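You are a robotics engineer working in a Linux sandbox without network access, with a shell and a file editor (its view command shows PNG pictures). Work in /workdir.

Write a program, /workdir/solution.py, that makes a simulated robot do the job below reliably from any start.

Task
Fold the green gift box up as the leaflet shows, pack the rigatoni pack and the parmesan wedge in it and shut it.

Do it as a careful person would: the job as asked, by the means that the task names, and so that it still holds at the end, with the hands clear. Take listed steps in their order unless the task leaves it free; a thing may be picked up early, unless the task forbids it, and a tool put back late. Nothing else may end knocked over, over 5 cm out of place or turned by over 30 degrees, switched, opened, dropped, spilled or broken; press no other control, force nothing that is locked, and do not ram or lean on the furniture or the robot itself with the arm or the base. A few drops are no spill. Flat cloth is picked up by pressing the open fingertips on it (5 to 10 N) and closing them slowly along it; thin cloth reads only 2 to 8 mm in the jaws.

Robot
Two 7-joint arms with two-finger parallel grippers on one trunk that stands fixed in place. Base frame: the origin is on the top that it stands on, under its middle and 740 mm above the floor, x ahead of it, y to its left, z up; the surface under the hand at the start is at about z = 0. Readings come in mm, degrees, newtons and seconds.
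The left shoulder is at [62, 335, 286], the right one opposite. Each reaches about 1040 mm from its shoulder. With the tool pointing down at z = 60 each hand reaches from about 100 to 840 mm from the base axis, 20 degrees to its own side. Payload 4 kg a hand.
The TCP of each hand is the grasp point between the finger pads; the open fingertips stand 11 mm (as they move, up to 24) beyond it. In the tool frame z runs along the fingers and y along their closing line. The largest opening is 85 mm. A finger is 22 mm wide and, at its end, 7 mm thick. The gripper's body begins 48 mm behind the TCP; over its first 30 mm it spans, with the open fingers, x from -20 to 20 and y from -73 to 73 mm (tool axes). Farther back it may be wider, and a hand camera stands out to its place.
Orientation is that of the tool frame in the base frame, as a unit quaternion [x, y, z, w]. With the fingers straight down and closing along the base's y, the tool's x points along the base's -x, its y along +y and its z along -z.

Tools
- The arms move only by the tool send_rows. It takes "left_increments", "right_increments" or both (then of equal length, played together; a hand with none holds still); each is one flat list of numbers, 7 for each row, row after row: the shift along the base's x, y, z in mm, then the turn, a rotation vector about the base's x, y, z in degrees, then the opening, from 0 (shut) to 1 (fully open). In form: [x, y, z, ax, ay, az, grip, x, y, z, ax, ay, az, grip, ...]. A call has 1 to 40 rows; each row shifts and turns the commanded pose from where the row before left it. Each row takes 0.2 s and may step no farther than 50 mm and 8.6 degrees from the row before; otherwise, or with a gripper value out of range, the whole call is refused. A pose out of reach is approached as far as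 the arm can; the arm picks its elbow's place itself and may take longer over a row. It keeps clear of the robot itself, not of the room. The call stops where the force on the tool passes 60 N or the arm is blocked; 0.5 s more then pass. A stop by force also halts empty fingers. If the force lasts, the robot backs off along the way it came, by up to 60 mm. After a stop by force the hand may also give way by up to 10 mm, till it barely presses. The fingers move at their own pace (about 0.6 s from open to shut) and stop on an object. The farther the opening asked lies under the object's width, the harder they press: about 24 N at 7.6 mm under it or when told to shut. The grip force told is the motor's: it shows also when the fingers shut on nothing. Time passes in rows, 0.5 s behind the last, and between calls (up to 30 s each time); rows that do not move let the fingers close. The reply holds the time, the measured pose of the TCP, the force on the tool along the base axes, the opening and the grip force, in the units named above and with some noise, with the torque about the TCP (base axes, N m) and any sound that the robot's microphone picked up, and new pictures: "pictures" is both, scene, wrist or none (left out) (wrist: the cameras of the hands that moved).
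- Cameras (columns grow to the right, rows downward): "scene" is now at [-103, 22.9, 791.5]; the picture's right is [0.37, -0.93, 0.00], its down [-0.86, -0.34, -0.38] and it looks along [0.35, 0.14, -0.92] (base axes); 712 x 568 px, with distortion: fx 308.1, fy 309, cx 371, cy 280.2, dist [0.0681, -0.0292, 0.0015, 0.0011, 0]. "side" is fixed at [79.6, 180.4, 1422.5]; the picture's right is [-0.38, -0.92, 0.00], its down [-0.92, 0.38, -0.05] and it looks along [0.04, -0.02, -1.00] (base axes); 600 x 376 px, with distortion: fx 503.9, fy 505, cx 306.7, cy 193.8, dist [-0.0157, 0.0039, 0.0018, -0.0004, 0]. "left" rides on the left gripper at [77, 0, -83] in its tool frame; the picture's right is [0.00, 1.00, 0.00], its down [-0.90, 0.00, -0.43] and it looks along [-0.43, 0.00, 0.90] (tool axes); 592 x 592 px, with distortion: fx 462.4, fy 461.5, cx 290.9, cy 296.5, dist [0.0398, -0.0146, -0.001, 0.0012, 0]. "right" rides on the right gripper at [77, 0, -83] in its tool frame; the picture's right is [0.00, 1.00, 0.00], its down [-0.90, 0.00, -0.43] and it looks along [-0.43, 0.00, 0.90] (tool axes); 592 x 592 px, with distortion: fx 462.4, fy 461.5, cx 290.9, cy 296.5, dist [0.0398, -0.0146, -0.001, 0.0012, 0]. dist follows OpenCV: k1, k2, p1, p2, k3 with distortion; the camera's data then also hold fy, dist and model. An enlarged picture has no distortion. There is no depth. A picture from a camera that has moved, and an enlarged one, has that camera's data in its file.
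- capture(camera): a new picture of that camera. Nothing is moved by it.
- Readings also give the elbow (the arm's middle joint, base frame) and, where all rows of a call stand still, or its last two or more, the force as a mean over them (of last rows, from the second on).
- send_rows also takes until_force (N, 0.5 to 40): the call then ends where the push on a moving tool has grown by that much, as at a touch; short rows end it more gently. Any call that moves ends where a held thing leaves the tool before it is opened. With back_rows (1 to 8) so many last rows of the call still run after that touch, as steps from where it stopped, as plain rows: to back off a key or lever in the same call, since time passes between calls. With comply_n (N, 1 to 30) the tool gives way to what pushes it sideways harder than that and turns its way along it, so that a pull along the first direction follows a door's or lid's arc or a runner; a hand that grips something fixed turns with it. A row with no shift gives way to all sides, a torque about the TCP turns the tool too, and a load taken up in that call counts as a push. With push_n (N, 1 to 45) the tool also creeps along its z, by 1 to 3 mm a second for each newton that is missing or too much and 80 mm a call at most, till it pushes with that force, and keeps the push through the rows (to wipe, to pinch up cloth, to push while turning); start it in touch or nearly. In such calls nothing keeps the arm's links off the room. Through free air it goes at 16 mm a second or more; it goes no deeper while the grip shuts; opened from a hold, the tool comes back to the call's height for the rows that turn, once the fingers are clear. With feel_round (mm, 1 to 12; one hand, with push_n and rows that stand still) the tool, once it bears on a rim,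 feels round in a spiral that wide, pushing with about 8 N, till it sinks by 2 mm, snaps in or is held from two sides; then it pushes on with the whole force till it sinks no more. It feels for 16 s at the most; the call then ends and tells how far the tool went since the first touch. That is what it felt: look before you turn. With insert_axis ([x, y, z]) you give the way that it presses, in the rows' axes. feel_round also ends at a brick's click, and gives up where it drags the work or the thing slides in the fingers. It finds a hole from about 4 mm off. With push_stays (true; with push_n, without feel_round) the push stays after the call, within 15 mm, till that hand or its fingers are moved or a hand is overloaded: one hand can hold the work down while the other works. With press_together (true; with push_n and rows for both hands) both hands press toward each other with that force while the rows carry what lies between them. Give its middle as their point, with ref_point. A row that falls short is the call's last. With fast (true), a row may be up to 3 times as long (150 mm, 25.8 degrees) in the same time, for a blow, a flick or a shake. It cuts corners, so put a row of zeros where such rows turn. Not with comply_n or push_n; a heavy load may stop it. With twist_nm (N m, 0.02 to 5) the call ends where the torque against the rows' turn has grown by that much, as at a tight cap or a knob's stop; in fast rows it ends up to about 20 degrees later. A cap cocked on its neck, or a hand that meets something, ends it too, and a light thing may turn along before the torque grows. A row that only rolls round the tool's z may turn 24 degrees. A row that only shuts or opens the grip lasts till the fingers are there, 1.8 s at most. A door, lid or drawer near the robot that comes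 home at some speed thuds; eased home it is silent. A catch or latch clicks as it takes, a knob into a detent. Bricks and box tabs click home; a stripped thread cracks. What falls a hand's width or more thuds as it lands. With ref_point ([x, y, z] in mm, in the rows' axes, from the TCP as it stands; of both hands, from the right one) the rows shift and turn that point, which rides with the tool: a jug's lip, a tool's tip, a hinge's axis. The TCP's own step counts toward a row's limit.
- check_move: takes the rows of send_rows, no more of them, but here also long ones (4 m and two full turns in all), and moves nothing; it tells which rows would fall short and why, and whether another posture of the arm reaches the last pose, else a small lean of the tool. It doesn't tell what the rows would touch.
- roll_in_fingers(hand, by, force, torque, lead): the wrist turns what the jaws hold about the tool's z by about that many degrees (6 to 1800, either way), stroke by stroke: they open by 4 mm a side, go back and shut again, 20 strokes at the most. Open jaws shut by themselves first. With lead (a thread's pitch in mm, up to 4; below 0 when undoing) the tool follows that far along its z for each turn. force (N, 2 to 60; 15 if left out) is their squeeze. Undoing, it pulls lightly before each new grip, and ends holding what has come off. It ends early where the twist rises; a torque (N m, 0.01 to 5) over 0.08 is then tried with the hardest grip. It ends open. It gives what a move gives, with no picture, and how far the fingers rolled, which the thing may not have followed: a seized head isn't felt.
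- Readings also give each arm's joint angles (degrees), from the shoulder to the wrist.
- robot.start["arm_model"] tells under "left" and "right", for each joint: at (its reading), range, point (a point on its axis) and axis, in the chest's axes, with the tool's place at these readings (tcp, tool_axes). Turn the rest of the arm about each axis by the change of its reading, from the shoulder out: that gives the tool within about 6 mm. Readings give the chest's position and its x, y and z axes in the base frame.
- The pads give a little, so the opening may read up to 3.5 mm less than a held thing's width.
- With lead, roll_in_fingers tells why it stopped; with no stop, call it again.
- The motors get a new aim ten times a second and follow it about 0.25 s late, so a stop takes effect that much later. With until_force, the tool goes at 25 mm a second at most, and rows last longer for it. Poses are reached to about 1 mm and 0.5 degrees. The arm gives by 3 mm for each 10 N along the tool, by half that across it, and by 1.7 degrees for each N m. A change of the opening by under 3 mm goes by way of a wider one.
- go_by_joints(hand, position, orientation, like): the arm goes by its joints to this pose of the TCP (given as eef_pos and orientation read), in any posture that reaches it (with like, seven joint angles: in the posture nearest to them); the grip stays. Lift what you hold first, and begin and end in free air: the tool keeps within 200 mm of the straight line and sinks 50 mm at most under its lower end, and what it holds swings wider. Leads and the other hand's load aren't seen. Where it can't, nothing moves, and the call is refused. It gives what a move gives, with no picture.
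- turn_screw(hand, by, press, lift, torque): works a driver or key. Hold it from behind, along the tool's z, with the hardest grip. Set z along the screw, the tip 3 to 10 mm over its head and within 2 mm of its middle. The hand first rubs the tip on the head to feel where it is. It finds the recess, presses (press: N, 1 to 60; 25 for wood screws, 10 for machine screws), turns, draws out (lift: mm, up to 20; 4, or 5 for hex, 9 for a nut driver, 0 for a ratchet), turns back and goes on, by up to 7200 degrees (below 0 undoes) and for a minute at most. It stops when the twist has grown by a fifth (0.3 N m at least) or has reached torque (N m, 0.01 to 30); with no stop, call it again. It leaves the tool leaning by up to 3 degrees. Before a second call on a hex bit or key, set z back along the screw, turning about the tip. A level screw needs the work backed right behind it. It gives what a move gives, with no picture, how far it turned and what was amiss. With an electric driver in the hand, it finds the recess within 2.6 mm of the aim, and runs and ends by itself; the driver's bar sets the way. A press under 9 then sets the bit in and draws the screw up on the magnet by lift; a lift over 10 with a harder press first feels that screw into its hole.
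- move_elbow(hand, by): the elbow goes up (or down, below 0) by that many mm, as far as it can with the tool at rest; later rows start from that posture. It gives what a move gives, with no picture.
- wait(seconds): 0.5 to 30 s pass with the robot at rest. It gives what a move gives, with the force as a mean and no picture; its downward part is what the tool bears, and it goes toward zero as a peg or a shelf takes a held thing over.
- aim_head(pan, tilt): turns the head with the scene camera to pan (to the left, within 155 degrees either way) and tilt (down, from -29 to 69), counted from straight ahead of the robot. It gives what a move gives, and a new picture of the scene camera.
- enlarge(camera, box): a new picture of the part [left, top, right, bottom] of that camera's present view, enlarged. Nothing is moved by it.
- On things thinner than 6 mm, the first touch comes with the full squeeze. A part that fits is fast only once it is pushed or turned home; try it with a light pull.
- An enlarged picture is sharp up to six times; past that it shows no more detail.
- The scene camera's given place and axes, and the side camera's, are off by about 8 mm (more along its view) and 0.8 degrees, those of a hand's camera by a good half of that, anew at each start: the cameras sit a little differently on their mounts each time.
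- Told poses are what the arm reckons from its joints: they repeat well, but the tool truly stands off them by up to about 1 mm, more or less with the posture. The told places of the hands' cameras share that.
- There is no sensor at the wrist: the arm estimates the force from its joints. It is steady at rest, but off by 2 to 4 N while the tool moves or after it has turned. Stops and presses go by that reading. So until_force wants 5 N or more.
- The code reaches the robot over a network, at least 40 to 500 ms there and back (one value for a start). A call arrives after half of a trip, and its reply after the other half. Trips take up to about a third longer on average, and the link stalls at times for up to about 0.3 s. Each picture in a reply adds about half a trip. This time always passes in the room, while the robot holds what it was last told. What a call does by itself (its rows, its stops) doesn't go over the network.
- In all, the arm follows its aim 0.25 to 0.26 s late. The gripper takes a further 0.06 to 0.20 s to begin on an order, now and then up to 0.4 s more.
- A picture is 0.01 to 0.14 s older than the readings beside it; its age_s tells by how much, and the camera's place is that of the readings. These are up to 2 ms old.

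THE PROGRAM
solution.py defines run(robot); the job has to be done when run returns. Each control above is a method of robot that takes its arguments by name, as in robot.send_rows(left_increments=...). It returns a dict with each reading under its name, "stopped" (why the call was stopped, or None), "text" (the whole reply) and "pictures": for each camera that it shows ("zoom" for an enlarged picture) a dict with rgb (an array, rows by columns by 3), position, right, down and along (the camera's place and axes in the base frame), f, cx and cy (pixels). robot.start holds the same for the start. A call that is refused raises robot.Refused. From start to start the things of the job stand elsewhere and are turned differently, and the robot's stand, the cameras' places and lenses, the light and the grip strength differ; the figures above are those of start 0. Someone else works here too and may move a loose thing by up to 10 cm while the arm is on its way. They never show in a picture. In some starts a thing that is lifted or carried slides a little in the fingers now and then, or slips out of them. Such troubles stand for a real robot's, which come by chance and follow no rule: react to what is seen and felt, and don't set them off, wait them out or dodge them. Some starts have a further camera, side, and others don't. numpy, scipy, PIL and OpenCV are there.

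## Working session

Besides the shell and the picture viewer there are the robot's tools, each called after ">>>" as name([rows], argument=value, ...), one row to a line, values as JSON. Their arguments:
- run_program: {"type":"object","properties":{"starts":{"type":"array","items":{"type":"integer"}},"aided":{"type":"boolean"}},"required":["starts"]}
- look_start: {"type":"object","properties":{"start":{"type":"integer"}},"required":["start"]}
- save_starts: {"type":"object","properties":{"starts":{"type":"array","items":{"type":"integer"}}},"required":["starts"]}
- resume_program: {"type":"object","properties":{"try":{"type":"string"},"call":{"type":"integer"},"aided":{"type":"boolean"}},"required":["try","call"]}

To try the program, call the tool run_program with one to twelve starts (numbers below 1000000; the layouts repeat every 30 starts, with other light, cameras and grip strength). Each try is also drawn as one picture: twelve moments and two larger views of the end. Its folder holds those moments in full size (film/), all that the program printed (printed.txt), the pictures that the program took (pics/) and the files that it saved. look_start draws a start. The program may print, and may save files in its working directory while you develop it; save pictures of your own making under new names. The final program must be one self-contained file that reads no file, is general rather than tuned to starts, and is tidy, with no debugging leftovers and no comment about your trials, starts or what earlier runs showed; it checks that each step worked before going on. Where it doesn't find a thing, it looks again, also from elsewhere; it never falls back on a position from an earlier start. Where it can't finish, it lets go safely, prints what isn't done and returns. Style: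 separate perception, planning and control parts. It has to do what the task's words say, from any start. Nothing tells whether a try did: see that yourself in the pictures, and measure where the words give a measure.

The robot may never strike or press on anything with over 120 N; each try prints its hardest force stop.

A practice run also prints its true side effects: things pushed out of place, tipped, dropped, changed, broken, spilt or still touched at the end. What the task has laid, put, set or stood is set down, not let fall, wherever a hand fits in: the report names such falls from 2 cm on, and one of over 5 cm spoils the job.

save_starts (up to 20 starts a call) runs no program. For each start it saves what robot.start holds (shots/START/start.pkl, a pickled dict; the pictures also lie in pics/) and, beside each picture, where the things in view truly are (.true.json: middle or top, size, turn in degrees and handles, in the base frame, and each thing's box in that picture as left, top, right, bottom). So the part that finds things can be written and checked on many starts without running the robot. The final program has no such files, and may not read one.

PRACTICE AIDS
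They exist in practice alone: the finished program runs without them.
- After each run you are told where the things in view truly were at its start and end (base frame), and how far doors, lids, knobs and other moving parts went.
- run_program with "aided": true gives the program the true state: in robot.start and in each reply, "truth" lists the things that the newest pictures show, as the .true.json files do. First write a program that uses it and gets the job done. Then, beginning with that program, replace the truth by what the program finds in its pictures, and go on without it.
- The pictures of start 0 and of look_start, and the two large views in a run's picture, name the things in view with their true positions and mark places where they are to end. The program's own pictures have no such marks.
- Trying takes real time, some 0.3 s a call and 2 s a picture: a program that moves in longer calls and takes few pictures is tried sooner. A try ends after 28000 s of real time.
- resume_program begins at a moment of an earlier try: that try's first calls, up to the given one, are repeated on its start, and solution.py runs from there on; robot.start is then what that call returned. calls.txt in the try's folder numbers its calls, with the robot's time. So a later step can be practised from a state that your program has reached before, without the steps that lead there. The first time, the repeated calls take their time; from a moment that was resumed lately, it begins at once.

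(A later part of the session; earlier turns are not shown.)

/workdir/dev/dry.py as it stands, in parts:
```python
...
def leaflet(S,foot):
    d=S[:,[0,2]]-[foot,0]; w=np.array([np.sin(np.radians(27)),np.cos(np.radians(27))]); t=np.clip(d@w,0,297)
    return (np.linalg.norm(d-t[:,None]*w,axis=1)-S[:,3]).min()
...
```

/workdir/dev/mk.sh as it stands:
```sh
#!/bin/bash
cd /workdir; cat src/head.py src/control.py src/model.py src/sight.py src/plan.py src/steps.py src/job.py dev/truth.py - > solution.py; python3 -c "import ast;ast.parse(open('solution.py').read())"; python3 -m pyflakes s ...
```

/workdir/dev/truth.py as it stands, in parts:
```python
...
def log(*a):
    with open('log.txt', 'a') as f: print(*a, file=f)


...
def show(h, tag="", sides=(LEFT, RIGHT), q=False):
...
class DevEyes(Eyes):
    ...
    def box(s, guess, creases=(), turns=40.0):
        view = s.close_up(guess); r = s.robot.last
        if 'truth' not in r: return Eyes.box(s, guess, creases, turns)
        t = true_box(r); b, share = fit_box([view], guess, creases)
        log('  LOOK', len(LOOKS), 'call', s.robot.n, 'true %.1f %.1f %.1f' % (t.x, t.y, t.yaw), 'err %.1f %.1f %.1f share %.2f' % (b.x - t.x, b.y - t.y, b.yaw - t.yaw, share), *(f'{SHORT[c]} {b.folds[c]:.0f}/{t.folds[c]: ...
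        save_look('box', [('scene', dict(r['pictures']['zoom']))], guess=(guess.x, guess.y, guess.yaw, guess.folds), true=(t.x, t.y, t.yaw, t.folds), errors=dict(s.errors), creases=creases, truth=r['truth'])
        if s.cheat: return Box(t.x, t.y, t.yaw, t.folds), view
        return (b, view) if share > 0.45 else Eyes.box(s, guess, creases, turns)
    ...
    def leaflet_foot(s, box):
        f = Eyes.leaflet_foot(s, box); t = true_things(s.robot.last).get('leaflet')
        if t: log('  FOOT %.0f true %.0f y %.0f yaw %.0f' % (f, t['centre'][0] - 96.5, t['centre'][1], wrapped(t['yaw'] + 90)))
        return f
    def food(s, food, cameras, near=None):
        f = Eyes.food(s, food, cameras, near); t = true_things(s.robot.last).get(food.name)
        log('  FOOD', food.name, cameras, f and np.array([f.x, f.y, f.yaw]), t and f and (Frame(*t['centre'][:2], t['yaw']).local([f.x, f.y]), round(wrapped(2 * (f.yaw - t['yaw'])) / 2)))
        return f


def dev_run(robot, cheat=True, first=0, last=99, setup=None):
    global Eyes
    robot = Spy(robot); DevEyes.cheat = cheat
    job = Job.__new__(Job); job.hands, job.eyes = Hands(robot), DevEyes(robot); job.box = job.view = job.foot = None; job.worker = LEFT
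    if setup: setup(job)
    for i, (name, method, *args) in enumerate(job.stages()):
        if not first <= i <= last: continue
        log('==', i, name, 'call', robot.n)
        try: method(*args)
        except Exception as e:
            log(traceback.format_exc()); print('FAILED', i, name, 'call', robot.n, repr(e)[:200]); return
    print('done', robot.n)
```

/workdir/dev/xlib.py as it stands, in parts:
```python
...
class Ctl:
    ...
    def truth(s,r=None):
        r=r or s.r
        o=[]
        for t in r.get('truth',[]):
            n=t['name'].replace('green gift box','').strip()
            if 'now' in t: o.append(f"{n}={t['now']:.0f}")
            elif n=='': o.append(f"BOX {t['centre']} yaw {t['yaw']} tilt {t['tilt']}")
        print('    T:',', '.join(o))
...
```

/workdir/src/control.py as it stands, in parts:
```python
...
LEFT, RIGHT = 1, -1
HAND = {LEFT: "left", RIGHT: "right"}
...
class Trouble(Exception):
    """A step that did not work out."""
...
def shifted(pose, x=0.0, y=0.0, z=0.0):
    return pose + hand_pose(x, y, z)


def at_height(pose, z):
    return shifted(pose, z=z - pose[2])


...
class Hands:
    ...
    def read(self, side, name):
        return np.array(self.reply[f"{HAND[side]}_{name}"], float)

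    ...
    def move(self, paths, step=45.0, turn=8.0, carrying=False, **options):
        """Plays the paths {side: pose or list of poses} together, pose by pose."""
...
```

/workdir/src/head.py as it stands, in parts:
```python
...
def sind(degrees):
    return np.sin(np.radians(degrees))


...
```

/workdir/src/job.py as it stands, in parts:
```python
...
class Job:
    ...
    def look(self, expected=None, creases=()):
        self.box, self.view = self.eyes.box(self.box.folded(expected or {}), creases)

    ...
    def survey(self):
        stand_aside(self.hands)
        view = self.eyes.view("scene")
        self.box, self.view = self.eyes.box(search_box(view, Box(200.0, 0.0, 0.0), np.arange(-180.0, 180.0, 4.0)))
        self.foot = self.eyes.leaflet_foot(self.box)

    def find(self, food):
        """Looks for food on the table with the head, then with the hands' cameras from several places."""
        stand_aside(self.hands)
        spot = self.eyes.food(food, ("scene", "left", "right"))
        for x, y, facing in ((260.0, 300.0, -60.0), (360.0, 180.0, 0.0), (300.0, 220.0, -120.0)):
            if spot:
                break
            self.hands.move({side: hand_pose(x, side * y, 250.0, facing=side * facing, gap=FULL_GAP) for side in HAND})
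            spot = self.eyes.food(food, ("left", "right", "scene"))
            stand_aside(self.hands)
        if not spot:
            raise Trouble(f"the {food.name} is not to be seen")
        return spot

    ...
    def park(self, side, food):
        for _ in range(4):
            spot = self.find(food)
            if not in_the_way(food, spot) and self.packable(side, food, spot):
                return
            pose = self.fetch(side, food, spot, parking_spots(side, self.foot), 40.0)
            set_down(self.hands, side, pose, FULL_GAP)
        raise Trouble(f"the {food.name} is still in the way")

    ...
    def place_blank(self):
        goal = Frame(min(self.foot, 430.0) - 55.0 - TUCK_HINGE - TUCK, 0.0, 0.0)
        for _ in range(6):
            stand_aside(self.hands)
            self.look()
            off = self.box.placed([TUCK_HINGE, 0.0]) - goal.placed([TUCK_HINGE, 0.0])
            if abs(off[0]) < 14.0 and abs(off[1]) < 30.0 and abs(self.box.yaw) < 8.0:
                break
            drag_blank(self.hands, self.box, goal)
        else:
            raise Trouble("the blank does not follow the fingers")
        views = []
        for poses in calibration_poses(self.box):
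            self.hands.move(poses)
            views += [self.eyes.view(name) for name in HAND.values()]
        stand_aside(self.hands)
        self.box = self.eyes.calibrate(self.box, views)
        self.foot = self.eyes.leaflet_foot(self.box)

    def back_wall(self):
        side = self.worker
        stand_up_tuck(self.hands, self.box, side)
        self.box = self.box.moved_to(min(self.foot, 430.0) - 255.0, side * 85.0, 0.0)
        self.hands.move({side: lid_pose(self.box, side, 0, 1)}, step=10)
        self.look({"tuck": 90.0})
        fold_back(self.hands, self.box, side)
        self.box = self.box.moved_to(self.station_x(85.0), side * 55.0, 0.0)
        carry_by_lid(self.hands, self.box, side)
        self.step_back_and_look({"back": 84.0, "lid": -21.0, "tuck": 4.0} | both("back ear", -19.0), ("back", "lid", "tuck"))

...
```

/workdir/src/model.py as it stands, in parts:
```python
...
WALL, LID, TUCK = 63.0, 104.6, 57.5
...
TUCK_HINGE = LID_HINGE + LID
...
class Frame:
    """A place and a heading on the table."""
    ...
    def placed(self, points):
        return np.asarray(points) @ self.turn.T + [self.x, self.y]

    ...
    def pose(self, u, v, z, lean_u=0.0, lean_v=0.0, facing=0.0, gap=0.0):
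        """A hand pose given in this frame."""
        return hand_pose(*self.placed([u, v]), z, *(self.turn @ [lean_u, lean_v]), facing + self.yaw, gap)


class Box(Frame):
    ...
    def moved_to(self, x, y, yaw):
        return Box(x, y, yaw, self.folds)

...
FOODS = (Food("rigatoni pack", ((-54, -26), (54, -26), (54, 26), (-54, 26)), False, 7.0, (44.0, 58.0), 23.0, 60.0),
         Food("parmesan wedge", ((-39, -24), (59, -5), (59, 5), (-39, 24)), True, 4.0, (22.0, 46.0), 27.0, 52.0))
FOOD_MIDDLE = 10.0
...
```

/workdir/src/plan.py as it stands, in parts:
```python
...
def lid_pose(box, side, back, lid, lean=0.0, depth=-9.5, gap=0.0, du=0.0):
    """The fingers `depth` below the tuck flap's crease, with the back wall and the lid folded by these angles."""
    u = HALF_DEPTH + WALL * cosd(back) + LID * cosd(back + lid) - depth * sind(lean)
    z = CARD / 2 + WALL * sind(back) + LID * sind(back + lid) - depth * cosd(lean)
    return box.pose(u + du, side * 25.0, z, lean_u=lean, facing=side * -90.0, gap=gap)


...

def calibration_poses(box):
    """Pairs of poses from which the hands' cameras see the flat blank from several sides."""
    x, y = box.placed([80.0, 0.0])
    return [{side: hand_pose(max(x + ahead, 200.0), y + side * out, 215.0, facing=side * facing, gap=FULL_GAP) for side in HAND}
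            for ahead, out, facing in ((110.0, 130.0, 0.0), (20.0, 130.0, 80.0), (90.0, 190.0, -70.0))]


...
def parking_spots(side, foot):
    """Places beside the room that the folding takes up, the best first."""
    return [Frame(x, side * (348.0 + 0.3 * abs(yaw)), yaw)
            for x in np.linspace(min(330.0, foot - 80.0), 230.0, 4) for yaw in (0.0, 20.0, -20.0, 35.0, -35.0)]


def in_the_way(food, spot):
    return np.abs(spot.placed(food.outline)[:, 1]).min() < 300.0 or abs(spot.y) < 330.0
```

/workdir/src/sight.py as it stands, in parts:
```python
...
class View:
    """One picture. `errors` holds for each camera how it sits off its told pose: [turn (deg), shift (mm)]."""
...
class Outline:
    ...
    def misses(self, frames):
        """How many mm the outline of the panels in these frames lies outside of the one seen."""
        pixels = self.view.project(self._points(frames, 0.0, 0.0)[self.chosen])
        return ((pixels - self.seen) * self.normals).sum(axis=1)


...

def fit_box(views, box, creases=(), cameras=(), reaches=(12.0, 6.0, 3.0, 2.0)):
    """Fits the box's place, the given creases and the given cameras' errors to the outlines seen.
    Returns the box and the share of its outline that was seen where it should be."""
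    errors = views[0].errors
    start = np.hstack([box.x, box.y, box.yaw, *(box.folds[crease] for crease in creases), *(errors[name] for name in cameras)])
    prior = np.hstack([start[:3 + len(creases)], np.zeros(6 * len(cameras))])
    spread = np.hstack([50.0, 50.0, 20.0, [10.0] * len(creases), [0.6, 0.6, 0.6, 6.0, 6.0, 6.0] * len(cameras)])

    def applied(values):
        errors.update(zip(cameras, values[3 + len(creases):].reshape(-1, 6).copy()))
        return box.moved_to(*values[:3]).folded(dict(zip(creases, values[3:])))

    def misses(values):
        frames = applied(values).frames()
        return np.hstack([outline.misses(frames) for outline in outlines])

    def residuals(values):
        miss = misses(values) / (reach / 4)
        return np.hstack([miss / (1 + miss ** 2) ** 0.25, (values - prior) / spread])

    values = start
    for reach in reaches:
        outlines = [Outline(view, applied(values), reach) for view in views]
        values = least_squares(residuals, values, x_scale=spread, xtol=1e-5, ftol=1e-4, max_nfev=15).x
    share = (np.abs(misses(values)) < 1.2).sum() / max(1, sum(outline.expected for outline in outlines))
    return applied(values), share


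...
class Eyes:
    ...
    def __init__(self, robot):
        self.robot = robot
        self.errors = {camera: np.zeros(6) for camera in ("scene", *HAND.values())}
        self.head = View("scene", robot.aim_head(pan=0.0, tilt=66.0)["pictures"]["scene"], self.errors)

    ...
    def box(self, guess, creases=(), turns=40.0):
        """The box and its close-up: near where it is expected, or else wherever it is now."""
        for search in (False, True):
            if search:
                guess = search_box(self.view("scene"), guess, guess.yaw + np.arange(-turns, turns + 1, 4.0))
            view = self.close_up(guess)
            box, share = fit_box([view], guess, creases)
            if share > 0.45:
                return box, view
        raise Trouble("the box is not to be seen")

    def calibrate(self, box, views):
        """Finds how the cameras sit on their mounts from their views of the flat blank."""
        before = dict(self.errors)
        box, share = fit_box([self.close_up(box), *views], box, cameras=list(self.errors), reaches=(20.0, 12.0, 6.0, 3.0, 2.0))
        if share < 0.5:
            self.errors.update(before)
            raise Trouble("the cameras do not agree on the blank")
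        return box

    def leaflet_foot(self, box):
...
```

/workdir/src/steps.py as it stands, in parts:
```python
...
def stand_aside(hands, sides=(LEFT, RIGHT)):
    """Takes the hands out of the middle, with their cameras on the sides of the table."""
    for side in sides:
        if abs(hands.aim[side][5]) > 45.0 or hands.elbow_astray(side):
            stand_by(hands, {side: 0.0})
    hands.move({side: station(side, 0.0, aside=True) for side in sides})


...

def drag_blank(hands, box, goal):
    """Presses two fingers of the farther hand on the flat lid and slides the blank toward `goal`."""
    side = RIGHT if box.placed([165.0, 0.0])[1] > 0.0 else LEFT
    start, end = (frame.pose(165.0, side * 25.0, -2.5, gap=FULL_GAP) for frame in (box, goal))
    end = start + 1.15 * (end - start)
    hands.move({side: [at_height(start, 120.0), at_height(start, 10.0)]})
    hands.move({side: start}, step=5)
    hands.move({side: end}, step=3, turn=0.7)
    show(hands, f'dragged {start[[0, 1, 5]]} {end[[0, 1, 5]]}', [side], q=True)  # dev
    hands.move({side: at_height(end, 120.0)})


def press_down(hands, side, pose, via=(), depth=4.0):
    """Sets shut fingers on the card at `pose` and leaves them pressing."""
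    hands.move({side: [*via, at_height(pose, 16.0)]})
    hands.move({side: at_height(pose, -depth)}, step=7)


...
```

```bash
cd /workdir; cut -c1-230 runs/049_start8/log.txt | grep -v "^ *File\|^    \|Trace"; grep -v "^ *File\|^    \|Trace" runs/049_start22/log.txt | cut -c1-200 | head -22
```

```text
== 0 find the blank call 1
  LOOK 0 call 8 true 37.4 162.6 -11.6 err 7.7 11.3 -0.0 share 0.58
  FOOT 382 true 370 y 205 yaw 2
== 1 put the rigatoni pack aside call 9
  FOOD rigatoni pack ('scene', 'left', 'right') [193.7 415.9 -59.9] (array([-0.5, -0.5]), 1)
  FOOD rigatoni pack ['left'] [194.2 412.6 -59.7] (array([-3.6,  0.6]), 1)
  FOOD rigatoni pack ['left'] [194.1 413.9 -59.9] (array([-2.4,  0. ]), 1)
grip rigatoni pack t=48 |l e=[ 1.3 -2.4  3. ] F=[-1 -1  0] w=54.0 q=[  41   48   25  142   16   25 -155] | 37.6,162.5,-11.5,t0 
carried t=52 |l e=[ 1.7 -2.   3.3] F=[ 1  1 -1] w=54.0 q=[  30   46   22  120    1   53 -154] | 37.4,162.6,-11.6,t0 
  FOOD rigatoni pack ('scene', 'left', 'right') [266.2 374.5 -35.4] (array([ -1.6, -20.3]), 1)
== 2 put the parmesan wedge aside call 30
  FOOD parmesan wedge ('scene', 'left', 'right') [163.5 -99.8 201.6] (array([-24. ,  -4.2]), -1)
  FOOD parmesan wedge ['right'] [ 156.4 -106.3  202.2] (array([-14.9,  -0.9]), -1)
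  FOOD parmesan wedge ['right'] [ 156.4 -106.7  202.3] (array([-14.8,  -0.6]), -1)
grip parmesan wedge t=84 |r e=[0.4 0.3 0.7] F=[ 0 -1  0] w=37.9 q=[ 49  33 -12 136   2  19 -39] | 37.4,162.3,-11.4,t0 
carried t=88 |r e=[-0.1  0.6  0.5] F=[0 0 0] w=37.9 q=[ -5  30  -8 135  23  25  11] | 37.4,162.6,-11.6,t0 
  FOOD parmesan wedge ('scene', 'left', 'right') [ 306.8 -356.3  213.7] (array([-20.5,   0.4]), -2)
== 3 lay the blank straight call 47
  LOOK 1 call 49 true 37.4 162.6 -11.6 err 7.7 11.2 -0.0 share 0.57
dragged [194.  104.9 -11.6] [215.5 -44.5   1.7] t=113 |r e=[-0.2  7.6  5. ] F=[-1  6 11] w=86.8 q=[ 50  38 -16 129  36  16 -96] | 48.6,78.7,-11.3,t0 
  LOOK 2 call 58 true 48.7 77.9 -11.5 err -3.0 84.9 -2.3 share 0.02
dragged [205.4  20.6 -11.5] [213.8 -31.8   1.7] t=130 |r e=[0.4 5.1 4.6] F=[ 0  5 10] w=86.8 q=[ 54  37 -11 128  24  16 -85] | 49.8,47.5,-9.7,t0 
  LOOK 3 call 66 true 49.8 47.2 -10.0 err 7.1 10.0 -0.2 share 0.77
dragged [207.9  -6.  -10. ] [213.4 -27.9   1.5] t=145 |r e=[0.6 5.9 4.7] F=[0 6 9] w=86.8 q=[ 53  38 -13 127  28  17 -90] | 49.6,38.0,-9.4,t0 
  LOOK 4 call 74 true 49.4 37.4 -9.4 err 7.1 10.2 -0.3 share 0.78
dragged [208.1 -14.3  -9.4] [213.4 -26.6   1.4] t=160 |r e=[1.9 4.8 4.7] F=[ 0  5 10] w=86.8 q=[ 57  37  -8 127  16  16 -78] | 49.4,35.5,-9.3,t0 
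  LOOK 5 call 80 true 49.1 35.0 -9.5 err 7.4 10.0 -0.0 share 0.77
dragged [207.7 -17.   -9.5] [213.5 -26.2   1.4] t=172 |r e=[2.1 4.8 4.7] F=[-1  6  9] w=86.8 q=[ 55  37 -11 127  22  17 -83] | 49.4,33.8,-9.3,t0 
  LOOK 6 call 88 true 49.2 33.3 -9.5 err 7.4 10.1 -0.1 share 0.78
dragged [207.8 -18.6  -9.5] [213.4 -26.    1.4] t=186 |r e=[1.8 5.1 4.9] F=[-1  4 10] w=86.4 q=[ 55  38 -11 126  23  17 -84] | 49.4,33.3,-9.3,t0 
<run_path>.Trouble: the blank does not follow the fingers

== 0 find the blank call 1
  LOOK 0 call 8 true 135.4 137.0 -17.5 err -10.9 9.1 -0.3 share 0.30
  FOOT 418 true 436 y 152 yaw 0
== 1 put the rigatoni pack aside call 9
  FOOD rigatoni pack ('scene', 'left', 'right') [196.1 453.   33.3] (array([-2. , -1.1]), 0)
== 2 put the parmesan wedge aside call 12
  FOOD parmesan wedge ('scene', 'left', 'right') [ 144.8 -137.2  146.9] (array([ 2.5, -5.3]), 0)
  FOOD parmesan wedge ['right'] [ 159.5 -156.3  146.8] (array([-20.3,   2.7]), 0)
  FOOD parmesan wedge ['right'] [ 156.  -153.5  146.5] (array([-15.8,   2.3]), -1)
grip parmesan wedge t=42 |r e=[ 0.8 -0.9  1.9] F=[ 1  1 -1] w=40.8 q=[ 15  42   0 141 -52  32   5] | 135.0,137.2,-17.6,t0 
carried t=46 |r e=[ 1.9 -0.5  1.7] F=[ 0  1 -1] w=40.8 q=[  8  44  16 117  -9  56  14] | 135.3,137.1,-17.6,t0 
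  FOOD parmesan wedge ('scene', 'left', 'right') [ 246.2 -330.8  177.5] (array([  2.1, -17.1]), -2)
== 3 lay the blank straight call 27
  LOOK 1 call 29 true 135.4 137.0 -17.5 err -10.9 8.9 -0.3 share 0.30
dragged [285.2  63.5 -17.5] [243.2 -38.3   2.6] t=66 |r e=[4.2 3.7 4.6] F=[3 6 9] w=86.8 q=[ 53  37  -5 126  10  16 -65] | 104.9,80.3,-16.5,t0 
  LOOK 2 call 36 true 104.9 80.3 -16.5 err 15.4 49.8 2.1 share 0.03
dragged [256.    9.3 -16.5] [247.6 -30.2   2.5] t=82 |r e=[2.  4.2 4.6] F=[3 5 9] w=86.8 q=[ 50  38 -10 124  18  18 -73] | 97.0,60.8,-15.1,t0 
  LOOK 3 call 43 true 96.9 60.0 -15.0 err -10.5 9.3 -0.2 share 0.32
dragged [249.8  -6.8 -15. ] [248.5 -27.7   2.2] t=98 |r e=[2.5 6.1 4.9] F=[ 3  6 11] w=86.8 q=[ 50  38 -11 124  20  18 -76] | 93.9,54.9,-14.6,t0 
  LOOK 4 call 50 true 93.4 53.8 -14.8 err -10.1 10.2 -0.2 share 0.31
dragged [246.6 -12.4 -14.8] [249.  -26.9   2.2] t=113 |r e=[2.  2.6 4.9] F=[ 2  5 10] w=86.5 q=[ 50  38 -11 124  20  19 -75] | 92.7,51.5,-14.6,t0 
  LOOK 5 call 57 true 91.9 50.8 -14.6 err -9.6 10.4 -0.2 share 0.31
```

```bash
cd /workdir; python - <<'E'
s=open('src/steps.py').read()
a=s.index("def drag_blank("); b=s.index("def press_down(")
s=s[:a]+'''def drag_blank(hands, box, shift):
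    """Slides the flat blank under two fingers of the farther hand. It follows a good half of their way."""
    side = RIGHT if box.placed([165.0, 0.0])[1] > 0.0 else LEFT
    start = box.pose(165.0, side * 20.0, -3.5, facing=-box.yaw, gap=50.0)
    end = shifted(start, *(shift * (1.5 + 7.0 / np.linalg.norm(shift))))
    hands.move({side: [at_height(start, 120.0), at_height(start, 10.0)]})
    hands.move({side: start}, step=5)
    hands.move({side: end}, step=3)
    show(hands, f'dragged {shift}', [side], q=True)  # dev
    hands.move({side: at_height(end, 120.0)})


'''+s[b:]
open('src/steps.py','w').write(s)
s=open('src/job.py').read()
a=s.index("        goal = Frame(min(self.foot, 430.0) - 55.0"); b=s.index("        else:\n            raise Trouble(\"the blank does not follow")
s=s[:a]+'''        """Slides the blank to the middle, with room for a hand between its tuck flap and the leaflet."""
        for _ in range(9):
            stand_aside(self.hands)
            self.look()
            shift = blank_shift(self.box, self.foot)
            if -8.0 < shift[0] < 16.0 and abs(shift[1]) < 22.0:
                break
            shift *= min(1.0, 100.0 / np.linalg.norm(shift))
            drag_blank(self.hands, self.box, shift)
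            self.box = self.box.moved_to(self.box.x + shift[0], self.box.y + shift[1], self.box.yaw)
'''+s[b:]
s=s.replace('''        self.foot = self.eyes.leaflet_foot(self.box)

    def back_wall''','''        self.foot = self.eyes.leaflet_foot(self.box)
        self.worker = LEFT if self.box.yaw > 0.0 else RIGHT

    def back_wall''')
s=s.replace('''self.hands.move({side: lid_pose(self.box, side, 0, 1)}, step=10)''','''self.hands.move({side: lid_pose(self.box, side, 0, 1)}, step=10, turn=2)''')
s=s.replace('''    def find(self, food):''','''    def find(self, side, food):''').replace("self.find(food)","self.find(side, food)")
s=s.replace('''        spot = self.eyes.food(food, ("scene", "left", "right"))''','''        cameras = HAND[side], "scene", HAND[-side]
        spot = self.eyes.food(food, cameras)''').replace('''self.eyes.food(food, ("left", "right", "scene"))''','''self.eyes.food(food, cameras)''')
s=s.replace("lay the blank straight","slide the blank to the middle")
open('src/job.py','w').write(s)
s=open('src/plan.py').read()
s=s.replace("348.0 + 0.3 * abs(yaw)","348.0 + 0.4 * abs(yaw)").replace(".min() < 300.0 or",".min() < 296.0 or")
s=s.replace('''def calibration_poses''','''def blank_shift(box, foot):
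    """How far the flat blank lies from where its tuck flap can be lifted."""
    end = min(foot, 430.0) - 55.0 - 49.0 * abs(sind(box.yaw))
    return np.array([end - box.placed([TUCK_HINGE + TUCK, 0.0])[0], -box.placed([110.0, 0.0])[1]])


def calibration_poses''')
open('src/plan.py','w').write(s)
s=open('src/model.py').read()
s=s.replace("(22.0, 46.0), 27.0, 52.0)","(22.0, 48.0), 27.0, 54.0)")
open('src/model.py','w').write(s)
s=open('src/sight.py').read()
s=s.replace("share = (np.abs(misses(values)) < 1.2).sum()","share = (np.abs(misses(values)) < 0.6 * reaches[-1]).sum()")
s=s.replace('''        self.head = View("scene"''','''        self.reaches = (20.0, 12.0, 8.0)
        self.head = View("scene"''')
s=s.replace("box, share = fit_box([view], guess, creases)","box, share = fit_box([view], guess, self.reaches, creases)")
s=s.replace("def fit_box(views, box, creases=(), cameras=(), reaches=(12.0, 6.0, 3.0, 2.0)):","def fit_box(views, box, reaches, creases=(), cameras=()):")
s=s.replace("box, cameras=list(self.errors), reaches=(20.0, 12.0, 6.0, 3.0, 2.0))","box, (20.0, 12.0, 6.0, 3.0, 2.0), cameras=list(self.errors))")
s=s.replace('''do not agree on the blank")
''','''do not agree on the blank")
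        self.reaches = (12.0, 6.0, 3.0, 2.5)
''')
open('src/sight.py','w').write(s)
t=open('dev/truth.py').read()
t=t.replace("fit_box([view], guess, creases)","fit_box([view], guess, s.reaches, creases)").replace("log(traceback.format_exc()); print(","log('FAILED', repr(e) if isinstance(e, Trouble) else traceback.format_exc()); print(")
open('dev/truth.py','w').write(t)
E
dev/mk.sh <<'E'
def run(robot):
    dev_run(robot)
E
```

```text
(no output)
```

>>> run_program(starts=[8,14,21], aided=true)

```text
start 8: the program ran to its end; ended at 550 s after 237 calls; force stops 0; side effects: none; picture: runs/050_start8/film.png
truly, at the start (base frame, mm): green gift box middle [38.0, 162.0, 2.0], turned -101.0 degrees; rigatoni pack middle [193.0, 416.0, 10.0], turned 119.0 degrees; green gift box inside top [41.0, 162.0, 3.0], turned -101.0 degrees; parmesan wedge middle [143.0, -113.0, 9.0], turned -157.0 degrees; leaflet middle [466.0, 205.0, 133.0], turned -88.0 degrees; green gift box tuck flap middle [282.0, 113.0, 2.0], turned to -0.0 degrees (shut 90.0, open 0.0); green gift box lid middle [204.0, 129.0, 2.0], turned to -0.0 degrees (shut 90.0, open 0.0); green gift box right lid wing middle [184.0, 31.0, 2.0], turned to 0.0 degrees (shut 90.0, open 0.0); green gift box left lid wing middle [224.0, 227.0, 2.0], turned to 0.0 degrees (shut 90.0, open 0.0); green gift box back wall middle [122.0, 145.0, 2.0], turned to -0.0 degrees (shut 90.0, open 0.0); green gift box right back ear middle [98.0, 39.0, 2.0], turned to 0.0 degrees (shut 90.0, open 0.0); green gift box left back ear middle [142.0, 252.0, 2.0], turned to 0.0 degrees (shut 90.0, open 0.0)
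truly, at the end (base frame, mm): green gift box middle [303.0, 59.0, 2.0], turned -91.0 degrees; rigatoni pack middle [252.0, 364.0, 10.0], turned 144.0 degrees; green gift box inside top [307.0, 59.0, 3.0], turned -91.0 degrees; parmesan wedge middle [237.0, -349.0, 9.0], turned -180.0 degrees; green gift box right inner wall middle [301.0, -39.0, 67.0], turned to 71.3 degrees (shut 90.0, open 0.0); green gift box right lid wing middle [386.0, -44.0, 111.0], turned to 0.5 degrees (shut 90.0, open 0.0); green gift box right wall top middle [300.0, -69.0, 54.0], turned to 39.0 degrees (shut 90.0, open 0.0); green gift box right back ear middle [335.0, -28.0, 35.0], turned to 87.8 degrees (shut 90.0, open 0.0); green gift box right front ear middle [270.0, -27.0, 32.0], turned to 86.1 degrees (shut 90.0, open 0.0); green gift box right outer wall middle [300.0, -49.0, 26.0], turned to 51.5 degrees (shut 90.0, open 0.0); green gift box lid middle [388.0, 57.0, 111.0], turned to -18.4 degrees (shut 90.0, open 0.0); green gift box left lid wing middle [391.0, 157.0, 111.0], turned to 0.3 degrees (shut 90.0, open 0.0); green gift box left front ear middle [274.0, 146.0, 32.0], turned to 86.9 degrees (shut 90.0, open 0.0); green gift box left back ear middle [339.0, 144.0, 35.0], turned to 86.9 degrees (shut 90.0, open 0.0); green gift box front wall middle [248.0, 60.0, 33.0], turned to 88.7 degrees (shut 90.0, open 0.0); green gift box back wall middle [361.0, 57.0, 33.0], turned to 82.3 degrees (shut 90.0, open 0.0)
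truly, parts that move: green gift box tuck flap turns from 90 (shut) to 0 (open) degrees: -0 at the start, -12.2 to 110.3 on the way, 7 at the end; green gift box lid turns from 90 (shut) to 0 (open) degrees: -0 at the start, -40.1 to 11.2 on the way, -18.4 at the end; green gift box right lid wing turns from 90 (shut) to 0 (open) degrees: 0 at the start, 0 to 0.6 on the way, 0.5 at the end; green gift box left lid wing turns from 90 (shut) to 0 (open) degrees: 0 at the start, 0 to 0.6 on the way, 0.3 at the end; green gift box back wall turns from 90 (shut) to 0 (open) degrees: -0 at the start, -0.1 to 147.5 on the way, 82.3 at the end; green gift box right back ear turns from 90 (shut) to 0 (open) degrees: 0 at the start, -27.1 to 149 on the way, 87.8 at the end; green gift box left back ear turns from 90 (shut) to 0 (open) degrees: 0 at the start, -27.1 to 147.2 on the way, 86.9 at the end; green gift box left outer wall turns from 90 (shut) to 0 (open) degrees: -0 at the start, -4.3 to 0.3 on the way, 0.2 at the end
FAILED 8 roll the right wall call 237 Trouble('the tabs did not click home')

start 14: the program ran to its end; ended at 857 s after 354 calls; force stops 0; side effects: gift box lid is still touched; gift box flap is still touched; gift box left roll is still touched; picture: runs/050_start14/film.png
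truly, at the start (base frame, mm): green gift box middle [102.0, 167.0, 2.0], turned -126.0 degrees; rigatoni pack middle [324.0, 333.0, 10.0], turned -68.0 degrees; green gift box inside top [105.0, 164.0, 3.0], turned -126.0 degrees; parmesan wedge middle [221.0, -122.0, 9.0], turned 177.0 degrees; leaflet middle [506.0, 81.0, 133.0], turned -83.0 degrees; green gift box tuck flap middle [304.0, 21.0, 2.0], turned to -0.0 degrees (shut 90.0, open 0.0); green gift box lid middle [239.0, 68.0, 2.0], turned to -0.0 degrees (shut 90.0, open 0.0); green gift box left lid wing middle [298.0, 149.0, 2.0], turned to 0.0 degrees (shut 90.0, open 0.0); green gift box right lid wing middle [181.0, -14.0, 2.0], turned to 0.0 degrees (shut 90.0, open 0.0); green gift box back wall middle [171.0, 117.0, 2.0], turned to -0.0 degrees (shut 90.0, open 0.0); green gift box left back ear middle [234.0, 206.0, 2.0], turned to 0.0 degrees (shut 90.0, open 0.0); green gift box right back ear middle [107.0, 29.0, 2.0], turned to 0.0 degrees (shut 90.0, open 0.0)
truly, at the end (base frame, mm): green gift box middle [300.0, -1.0, 2.0], turned -90.0 degrees; rigatoni pack middle [302.0, 3.0, 13.0], turned 92.0 degrees; green gift box inside top [304.0, -1.0, 3.0], turned -90.0 degrees; parmesan wedge middle [301.0, 11.0, 31.0], turned 91.0 degrees; green gift box left wall top middle [300.0, 83.0, 65.0], turned to 76.9 degrees (shut 90.0, open 0.0); green gift box left lid wing middle [300.0, 76.0, 88.0], turned to 89.9 degrees (shut 90.0, open 0.0); green gift box left outer wall middle [300.0, 87.0, 33.0], turned to 90.4 degrees (shut 90.0, open 0.0); green gift box tuck flap middle [255.0, -1.0, 133.0], turned to 65.6 degrees (shut 90.0, open 0.0); green gift box left inner wall middle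 [300.0, 80.0, 35.0], turned to 102.3 degrees (shut 90.0, open 0.0); green gift box left front ear middle [269.0, 84.0, 32.0], turned to 90.1 degrees (shut 90.0, open 0.0); green gift box left back ear middle [329.0, 84.0, 31.0], turned to 90.1 degrees (shut 90.0, open 0.0); green gift box lid middle [317.0, -1.0, 103.0], turned to 41.3 degrees (shut 90.0, open 0.0); green gift box right lid wing middle [300.0, -79.0, 88.0], turned to 87.9 degrees (shut 90.0, open 0.0); green gift box right wall top middle [300.0, -86.0, 65.0], turned to 74.7 degrees (shut 90.0, open 0.0); green gift box front wall middle [246.0, -1.0, 33.0], turned to 89.6 degrees (shut 90.0, open 0.0); green gift box back wall middle [353.0, -1.0, 33.0], turned to 91.2 degrees (shut 90.0, open 0.0)
truly, parts that move: green gift box tuck flap turns from 90 (shut) to 0 (open) degrees: -0 at the start, -5.7 to 111.9 on the way, 65.6 at the end; green gift box lid turns from 90 (shut) to 0 (open) degrees: -0 at the start, -48.2 to 41.3 on the way, 41.3 at the end; green gift box left lid wing turns from 90 (shut) to 0 (open) degrees: 0 at the start, 0 to 151.1 on the way, 89.9 at the end; green gift box right lid wing turns from 90 (shut) to 0 (open) degrees: 0 at the start, -1 to 146.2 on the way, 87.9 at the end; green gift box back wall turns from 90 (shut) to 0 (open) degrees: -0 at the start, -0.1 to 148.2 on the way, 91.2 at the end; green gift box left back ear turns from 90 (shut) to 0 (open) degrees: 0 at the start, -27.8 to 148.6 on the way, 90.1 at the end; green gift box right back ear turns from 90 (shut) to 0 (open) degrees: 0 at the start, -27.8 to 134.6 on the way, 89.5 at the end; green gift box left wall top turns from 90 (shut) to 0 (open) degrees: 0 at the start, -0.8 to 80.2 on the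 way, 76.9 at the end
FAILED 14 shut the lid call 354 Trouble('right hand out of reach, approached as far as the arm can: row 4 (row 4: joint 1 at its end (1 is at the shoulder); short by 3.0 mm and 3.0 degrees)')

start 21: the program ran to its end; ended at 74 s after 39 calls; force stops 0; side effects: none; picture: runs/050_start21/film.png
truly, at the start (base frame, mm): green gift box middle [152.0, 156.0, 2.0], turned -59.0 degrees; rigatoni pack middle [409.0, 495.0, 10.0], turned 40.0 degrees; green gift box inside top [155.0, 158.0, 3.0], turned -59.0 degrees; parmesan wedge middle [381.0, -88.0, 9.0], turned 97.0 degrees; leaflet middle [527.0, 166.0, 133.0], turned -91.0 degrees; green gift box right inner wall middle [248.0, -7.0, 2.0], turned to 0.0 degrees (shut 90.0, open 0.0); green gift box right back ear middle [279.0, 105.0, 2.0], turned to 0.0 degrees (shut 90.0, open 0.0); green gift box right wall top middle [231.0, 23.0, 2.0], turned to 0.0 degrees (shut 90.0, open 0.0); green gift box right lid wing middle [349.0, 156.0, 2.0], turned to 0.0 degrees (shut 90.0, open 0.0); green gift box right outer wall middle [213.0, 52.0, 2.0], turned to -0.0 degrees (shut 90.0, open 0.0); green gift box back wall middle [225.0, 199.0, 2.0], turned to -0.0 degrees (shut 90.0, open 0.0); green gift box right front ear middle [135.0, 19.0, 2.0], turned to -0.0 degrees (shut 90.0, open 0.0); green gift box lid middle [297.0, 242.0, 2.0], turned to -0.0 degrees (shut 90.0, open 0.0); green gift box tuck flap middle [366.0, 283.0, 2.0], turned to -0.0 degrees (shut 90.0, open 0.0); green gift box front wall middle [78.0, 112.0, 2.0], turned to 0.0 degrees (shut 90.0, open 0.0); green gift box left lid wing middle [246.0, 328.0, 2.0], turned to 0.0 degrees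 (shut 90.0, open 0.0)
truly, at the end (base frame, mm): green gift box middle [152.0, 156.0, 2.0], turned -59.0 degrees; rigatoni pack middle [409.0, 495.0, 10.0], turned 40.0 degrees; green gift box inside top [155.0, 158.0, 3.0], turned -59.0 degrees; parmesan wedge middle [321.0, -352.0, 9.0], turned 161.0 degrees; green gift box lid middle [297.0, 242.0, 2.0], turned to -0.0 degrees (shut 90.0, open 0.0); green gift box right lid wing middle [349.0, 156.0, 2.0], turned to 0.0 degrees (shut 90.0, open 0.0); green gift box back wall middle [225.0, 199.0, 2.0], turned to -0.0 degrees (shut 90.0, open 0.0); green gift box tuck flap middle [366.0, 283.0, 2.0], turned to -0.0 degrees (shut 90.0, open 0.0); green gift box left lid wing middle [246.0, 328.0, 2.0], turned to 0.0 degrees (shut 90.0, open 0.0); green gift box right back ear middle [279.0, 105.0, 2.0], turned to 0.0 degrees (shut 90.0, open 0.0); green gift box left back ear middle [168.0, 292.0, 2.0], turned to 0.0 degrees (shut 90.0, open 0.0); green gift box right outer wall middle [213.0, 52.0, 2.0], turned to -0.0 degrees (shut 90.0, open 0.0); leaflet middle [527.0, 166.0, 133.0], turned -91.0 degrees; green gift box right wall top middle [231.0, 23.0, 2.0], turned to 0.0 degrees (shut 90.0, open 0.0); green gift box left outer wall middle [90.0, 259.0, 2.0], turned to -0.0 degrees (shut 90.0, open 0.0); green gift box right inner wall middle [248.0, -7.0, 2.0], turned to 0.0 degrees (shut 90.0, open 0.0)
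truly, parts that move: green gift box right inner wall turns from 90 (shut) to 0 (open) degrees: 0 at the start, 0 to 0 on the way, 0 at the end; green gift box right back ear turns from 90 (shut) to 0 (open) degrees: 0 at the start, 0 to 0 on the way, 0 at the end; green gift box right wall top turns from 90 (shut) to 0 (open) degrees: 0 at the start, 0 to 0 on the way, 0 at the end; green gift box right lid wing turns from 90 (shut) to 0 (open) degrees: 0 at the start, 0 to 0 on the way, 0 at the end; green gift box right outer wall turns from 90 (shut) to 0 (open) degrees: -0 at the start, -0 to -0 on the way, -0 at the end; green gift box back wall turns from 90 (shut) to 0 (open) degrees: -0 at the start, -0 to -0 on the way, -0 at the end; green gift box right front ear turns from 90 (shut) to 0 (open) degrees: -0 at the start, -0 to -0 on the way, -0 at the end; green gift box lid turns from 90 (shut) to 0 (open) degrees: -0 at the start, -0 to -0 on the way, -0 at the end
FAILED 3 slide the blank to the middle call 39 Trouble('right hand out of reach, approached as far as the arm can: row 15 (row 15: the arm would meet the other arm; short by 24.0 mm and 0.0 degrees)')
```

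```bash
cd /workdir; cut -c1-210 runs/050_start8/log.txt | grep -v FOOD | sed 's/ q=\[[^]]*\]//' | awk '/== 3/,0'
```

```text
== 3 slide the blank to the middle call 47
  LOOK 1 call 50 true 37.4 162.6 -11.6 err 7.9 11.3 -0.0 share 0.74
dragged [   3. -100.] t=116 |r e=[0.7 4.3 6.5] F=[ 1  6 12] w=53.2 | 45.8,86.4,-14.5,t0 
  LOOK 2 call 61 true 45.7 84.8 -14.7 err 7.9 10.7 -0.2 share 0.88
dragged [ -3.3 -56.9] t=137 |r e=[0.4 6.  6.2] F=[ 0  7 11] w=52.8 | 45.2,42.6,-16.1,t0 
  LOOK 3 call 70 true 45.2 42.1 -16.4 err 7.5 10.0 -0.1 share 0.93
  CALIB err -0.6 -0.4 0.1 [-0.6  0.5  0.1  0.6 -1.8 -1.8] [ 0.   0.4  0.1 -1.2  0.2 -6.8] [-0.4  0.1 -0.1  1.5  1.9 -5.8]
  FOOT 370 true 370 y 205 yaw 2
== 4 fold the back wall call 86
hold t=191 |l e=[-0.4 -0.3 14.5] F=[-1  4 38] w=0.0 | 45.5,42.0,-16.3,t0 
tuck table 0.5 felt 56.6 held True t=198 |r e=[ 5.6 -1.9  0.7] F=[12 -6  1] w=85.2 | 45.5,42.0,-16.3,t0 T31
let go t=201 |r e=[-0.3 -0.1  0.1] F=[ 2 -2 -1] w=85.2 | 45.5,42.0,-16.3,t0 T15
again t=205 |r e=[1.9 1.1 0.2] F=[ 7 -2 -2] w=14.8 | 45.5,42.0,-16.3,t0 T90
tuck up t=208 |r e=[ 0.2 -0.2  0.1] F=[ 3 -2 -2] w=15.1 | 45.5,42.0,-16.3,t0 T54
pinched t=215 |l e=[-0.4 -0.4 14.5] F=[-1  4 38] w=0.0 |r e=[ 0.3  0.3 -0.2] F=[2 2 0] w=3.1 | 45.5,42.0,-16.3,t0 T90
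  LOOK 4 call 106 true 115.7 -84.1 -0.3 err -0.7 -1.3 -0.1 share 0.77
up t=227 |r e=[ 0.6 -1.8  2.6] F=[ 3 -3  3] w=3.1 | 112.0,-85.1,-0.8,t0 B72 L11 T7
open t=229 |r e=[ 0.2 -0.7  0.7] F=[ 3 -1  0] w=56.4 | 111.9,-85.1,-0.8,t0 B74 L8 T11
down t=230 |r e=[ 0.6 -0.1  1.9] F=[ 3 -2  3] w=56.9 | 112.0,-85.1,-0.7,t0 L9 T18
deep t=233 |r e=[ 0.  -0.1  0.2] F=[ 0 -1 -1] w=4.3 | 112.0,-85.1,-0.7,t0 T11
(105, -20, 10) t=234 |r e=[1.2 0.3 0.6] F=[ 4  0 -1] w=4.8 | 110.0,-84.6,-1.4,t0 B90 L0 T-10
(136, -40, -5) t=236 |r e=[-0.5  1.1  9.2] F=[-2 -3 22] w=5.5 | 109.9,-84.4,-1.5,t0 B109 L-2 T-12
(150, -48, -10) t=237 |r e=[-0.9  1.5  7.2] F=[-3 -2 16] w=4.0 | 109.9,-84.5,-1.5,t0 B138 L-34 T-4 lEb-3 rEb-3
(158, -52, -13) t=238 |r e=[-2.9  1.8 10. ] F=[-6 -2 24] w=4.8 | 110.0,-84.5,-1.5,t0 B142 L-31 T-7 lEb-8 rEb-8
held t=254 |r e=[-1.1  1.6  6.2] F=[-3  0 14] w=4.0 | 110.7,-84.6,-1.3,t0 B148 L-40 T-5 lEb-27 rEb-27
carried t=263 |r e=[0.9 0.7 0.1] F=[ 2 -2  0] w=2.9 | 288.0,-55.1,-0.3,t1 B91 L-15 T1 lEb-12 lO-2 rEb-12
  LOOK 5 call 123 true 287.6 -55.8 -0.2 err 0.2 -1.7 -0.2 share 0.84 B 89/85 L -27/-17 T 10/7
== 5 fold the front wall call 123
hold t=291 |l e=[ 0.1 -0.4 14.5] F=[-3  6 37] w=0.0 | 287.6,-56.0,-0.2,t0 B85 L-17 T7 lO0
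front table 0.7 felt 62.4 held True t=295 |r e=[-4.6 -1.5  0.1] F=[-9 -4  1] w=85.2 | 289.7,-57.1,0.2,t0 F30
let go t=299 |r e=[-0.2 -0.1 -0.2] F=[ 4 -3 -1] w=85.2 | 289.7,-57.1,0.2,t0 F13
again t=303 |r e=[-1.2  1.1  0.7] F=[-1 -1 -1] w=15.6 | 289.9,-57.0,0.2,t0 F88
130 t=305 |r e=[ 0.  -0.3  1.1] F=[ 0 -2  3] w=15.1 | 290.2,-57.4,0.4,t0 F126
140 t=306 |r e=[-0.4  0.1  2.1] F=[-1 -3  4] w=15.6 | 290.2,-57.4,0.4,t0 F135
148 t=306 |r e=[-1.3 -0.2  3.9] F=[-2 -2 11] w=15.6 | 290.2,-57.4,0.4,t0 F141 lEf-10 rEf-10
156 t=308 |r e=[-0.9 -0.2  5.4] F=[-2 -4 13] w=14.8 | 290.2,-57.4,0.4,t0 F148 lEf-29 rEf-29
held t=323 |r e=[ 0.1 -0.5  3.7] F=[ 1 -5  9] w=14.8 | 290.3,-57.6,0.5,t0 F150 lEf-42 rEf-42
  LOOK 6 call 145 true 289.8 -54.9 0.4 err 0.4 -1.2 -0.2 share 0.89 F 79/150 B 85/84 L -20/-17
== 6 fold the left ears call 145
  LOOK 7 call 153 true 268.8 -55.9 0.0 err -0.1 -1.2 -0.3 share 0.90 F 158/150 B 82/82 L -19/-17
hold t=355 |r e=[-0.7  0.1 11.8] F=[ 0 -5 32] w=85.6 | 269.0,-55.7,-0.1,t0 F90 B82 lEf-21 rEf-21
  LOOK 8 call 159 true 269.0 -55.7 -0.1 err 0.2 -1.5 -0.1 share 0.67
ear 152 t=363 |l e=[-0.1 -0.5  0.1] F=[ 6 -2  0] w=0.0 | 269.1,-55.6,-0.2,t0 lEf148
ear free t=375 |l e=[ 0.1  0.4 -0.3] F=[ 4 -2 -1] w=0.0 | 269.1,-55.6,-0.2,t0 F82 lEf87
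ear 152 t=383 |l e=[ 0.1 -0.1  0. ] F=[2 2 0] w=0.0 | 269.1,-55.6,-0.2,t0 B84 lEb147
ear free t=395 |l e=[ 0.1  0.  -0.8] F=[ 2 -1 -1] w=0.0 | 269.3,-55.6,-0.3,t0 B78 lEb87
  LOOK 9 call 172 true 269.1 -55.9 -0.1 err 0.2 -1.2 -0.1 share 0.92 F 83/82 B 79/78 L -20/-18
== 7 fold the right ears call 172
  LOOK 10 call 180 true 270.0 56.5 0.0 err 0.2 -0.9 -0.2 share 0.96 F 88/82 B 78/78 L -20/-18
hold t=423 |l e=[-0.4 -0.2 11.5] F=[ 1  1 32] w=85.6 | 269.9,56.6,-0.1,t0 F90
  LOOK 11 call 185 true 269.9 56.6 -0.1 err 0.9 -0.8 -0.1 share 0.71
ear 152 t=430 |r e=[0.8 0.  1. ] F=[ 4 -3  0] w=0.0 | 270.0,56.6,-0.0,t0 rEf146
ear free t=442 |r e=[ 0.1 -0.1  0.5] F=[ 4 -3 -1] w=0.0 | 270.0,56.6,-0.0,t0 F83 rEf86
ear 152 t=450 |r e=[ 0.1 -0.2  0.7] F=[ 3 -4  1] w=0.0 | 270.0,56.4,-0.0,t0 B84 rEb149
ear free t=462 |r e=[-0.3 -0.2 -0.1] F=[ 3 -3  0] w=0.0 | 270.0,56.4,-0.0,t0 B78 rEb88
pulled t=466 |r e=[-4.8 -0.2  4.6] F=[-7 -4 12] w=2.9 | 270.0,56.3,0.0,t0 F93 rEf90
pulled t=472 |r e=[2.2 0.4 1.5] F=[ 6 -3  2] w=2.9 | 270.9,56.4,0.2,t0 F90 B92 rEf86 rEb90
  LOOK 12 call 204 true 270.9 56.6 0.3 err 0.0 -1.0 -0.2 share 0.95 F 128/90 B 86/85 L -20/-18
== 8 roll the right wall call 204
  LOOK 13 call 212 true 300.2 59.4 0.1 err -0.1 -1.0 -0.2 share 0.96 F 127/90 B 83/85 L -21/-18
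hold t=511 |l e=[ 0.1  0.2 13.4] F=[-3  2 33] w=10.8 | 299.9,59.3,-0.0,t0 B82 rEb88
  LOOK 14 call 218 true 299.9 59.3 -0.0 err 0.6 -0.8 -0.1 share 0.67
inner table 0.3 felt 64.2 held True t=519 |r e=[-1.  -3.8  0.4] F=[ 1 -8  2] w=9.6 | 299.9,59.3,-0.0,t0 rS15 rI17
I free t=523 |r e=[-0.6 -0.7  0.8] F=[2 0 0] w=10.0 | 300.0,59.3,-0.0,t0 rS2 rI26
over t=531 |r e=[ 0.  -0.7  0.3] F=[ 2 -2  4] w=47.5 | 300.0,59.3,0.0,t0 rEf90 rEb90 rO90 rS14 rI68
astride t=540 |r e=[-4.4 -1.   0. ] F=[-4 -8  2] w=12.4 | 303.3,57.1,-1.7,t0 rS53 rI122
press 7 t=541 |r e=[-1.5 -1.6  7.6] F=[ -1 -12  22] w=11.2 | 303.3,57.2,-1.7,t0 rS69 rI108
press 3 t=544 |r e=[-1.9 -0.3 11.3] F=[-5 -9 29] w=11.5 | 303.1,58.6,-1.4,t0 
press -1 t=545 |r e=[-2.  -0.2 15. ] F=[ -4 -10  41] w=11.5 | 303.1,58.6,-1.4,t0 
press -4 t=546 |r e=[-2.2 -0.1 17.7] F=[ -3 -11  46] w=11.5 | 303.1,58.6,-1.4,t0 
FAILED Trouble('the tabs did not click home')
```

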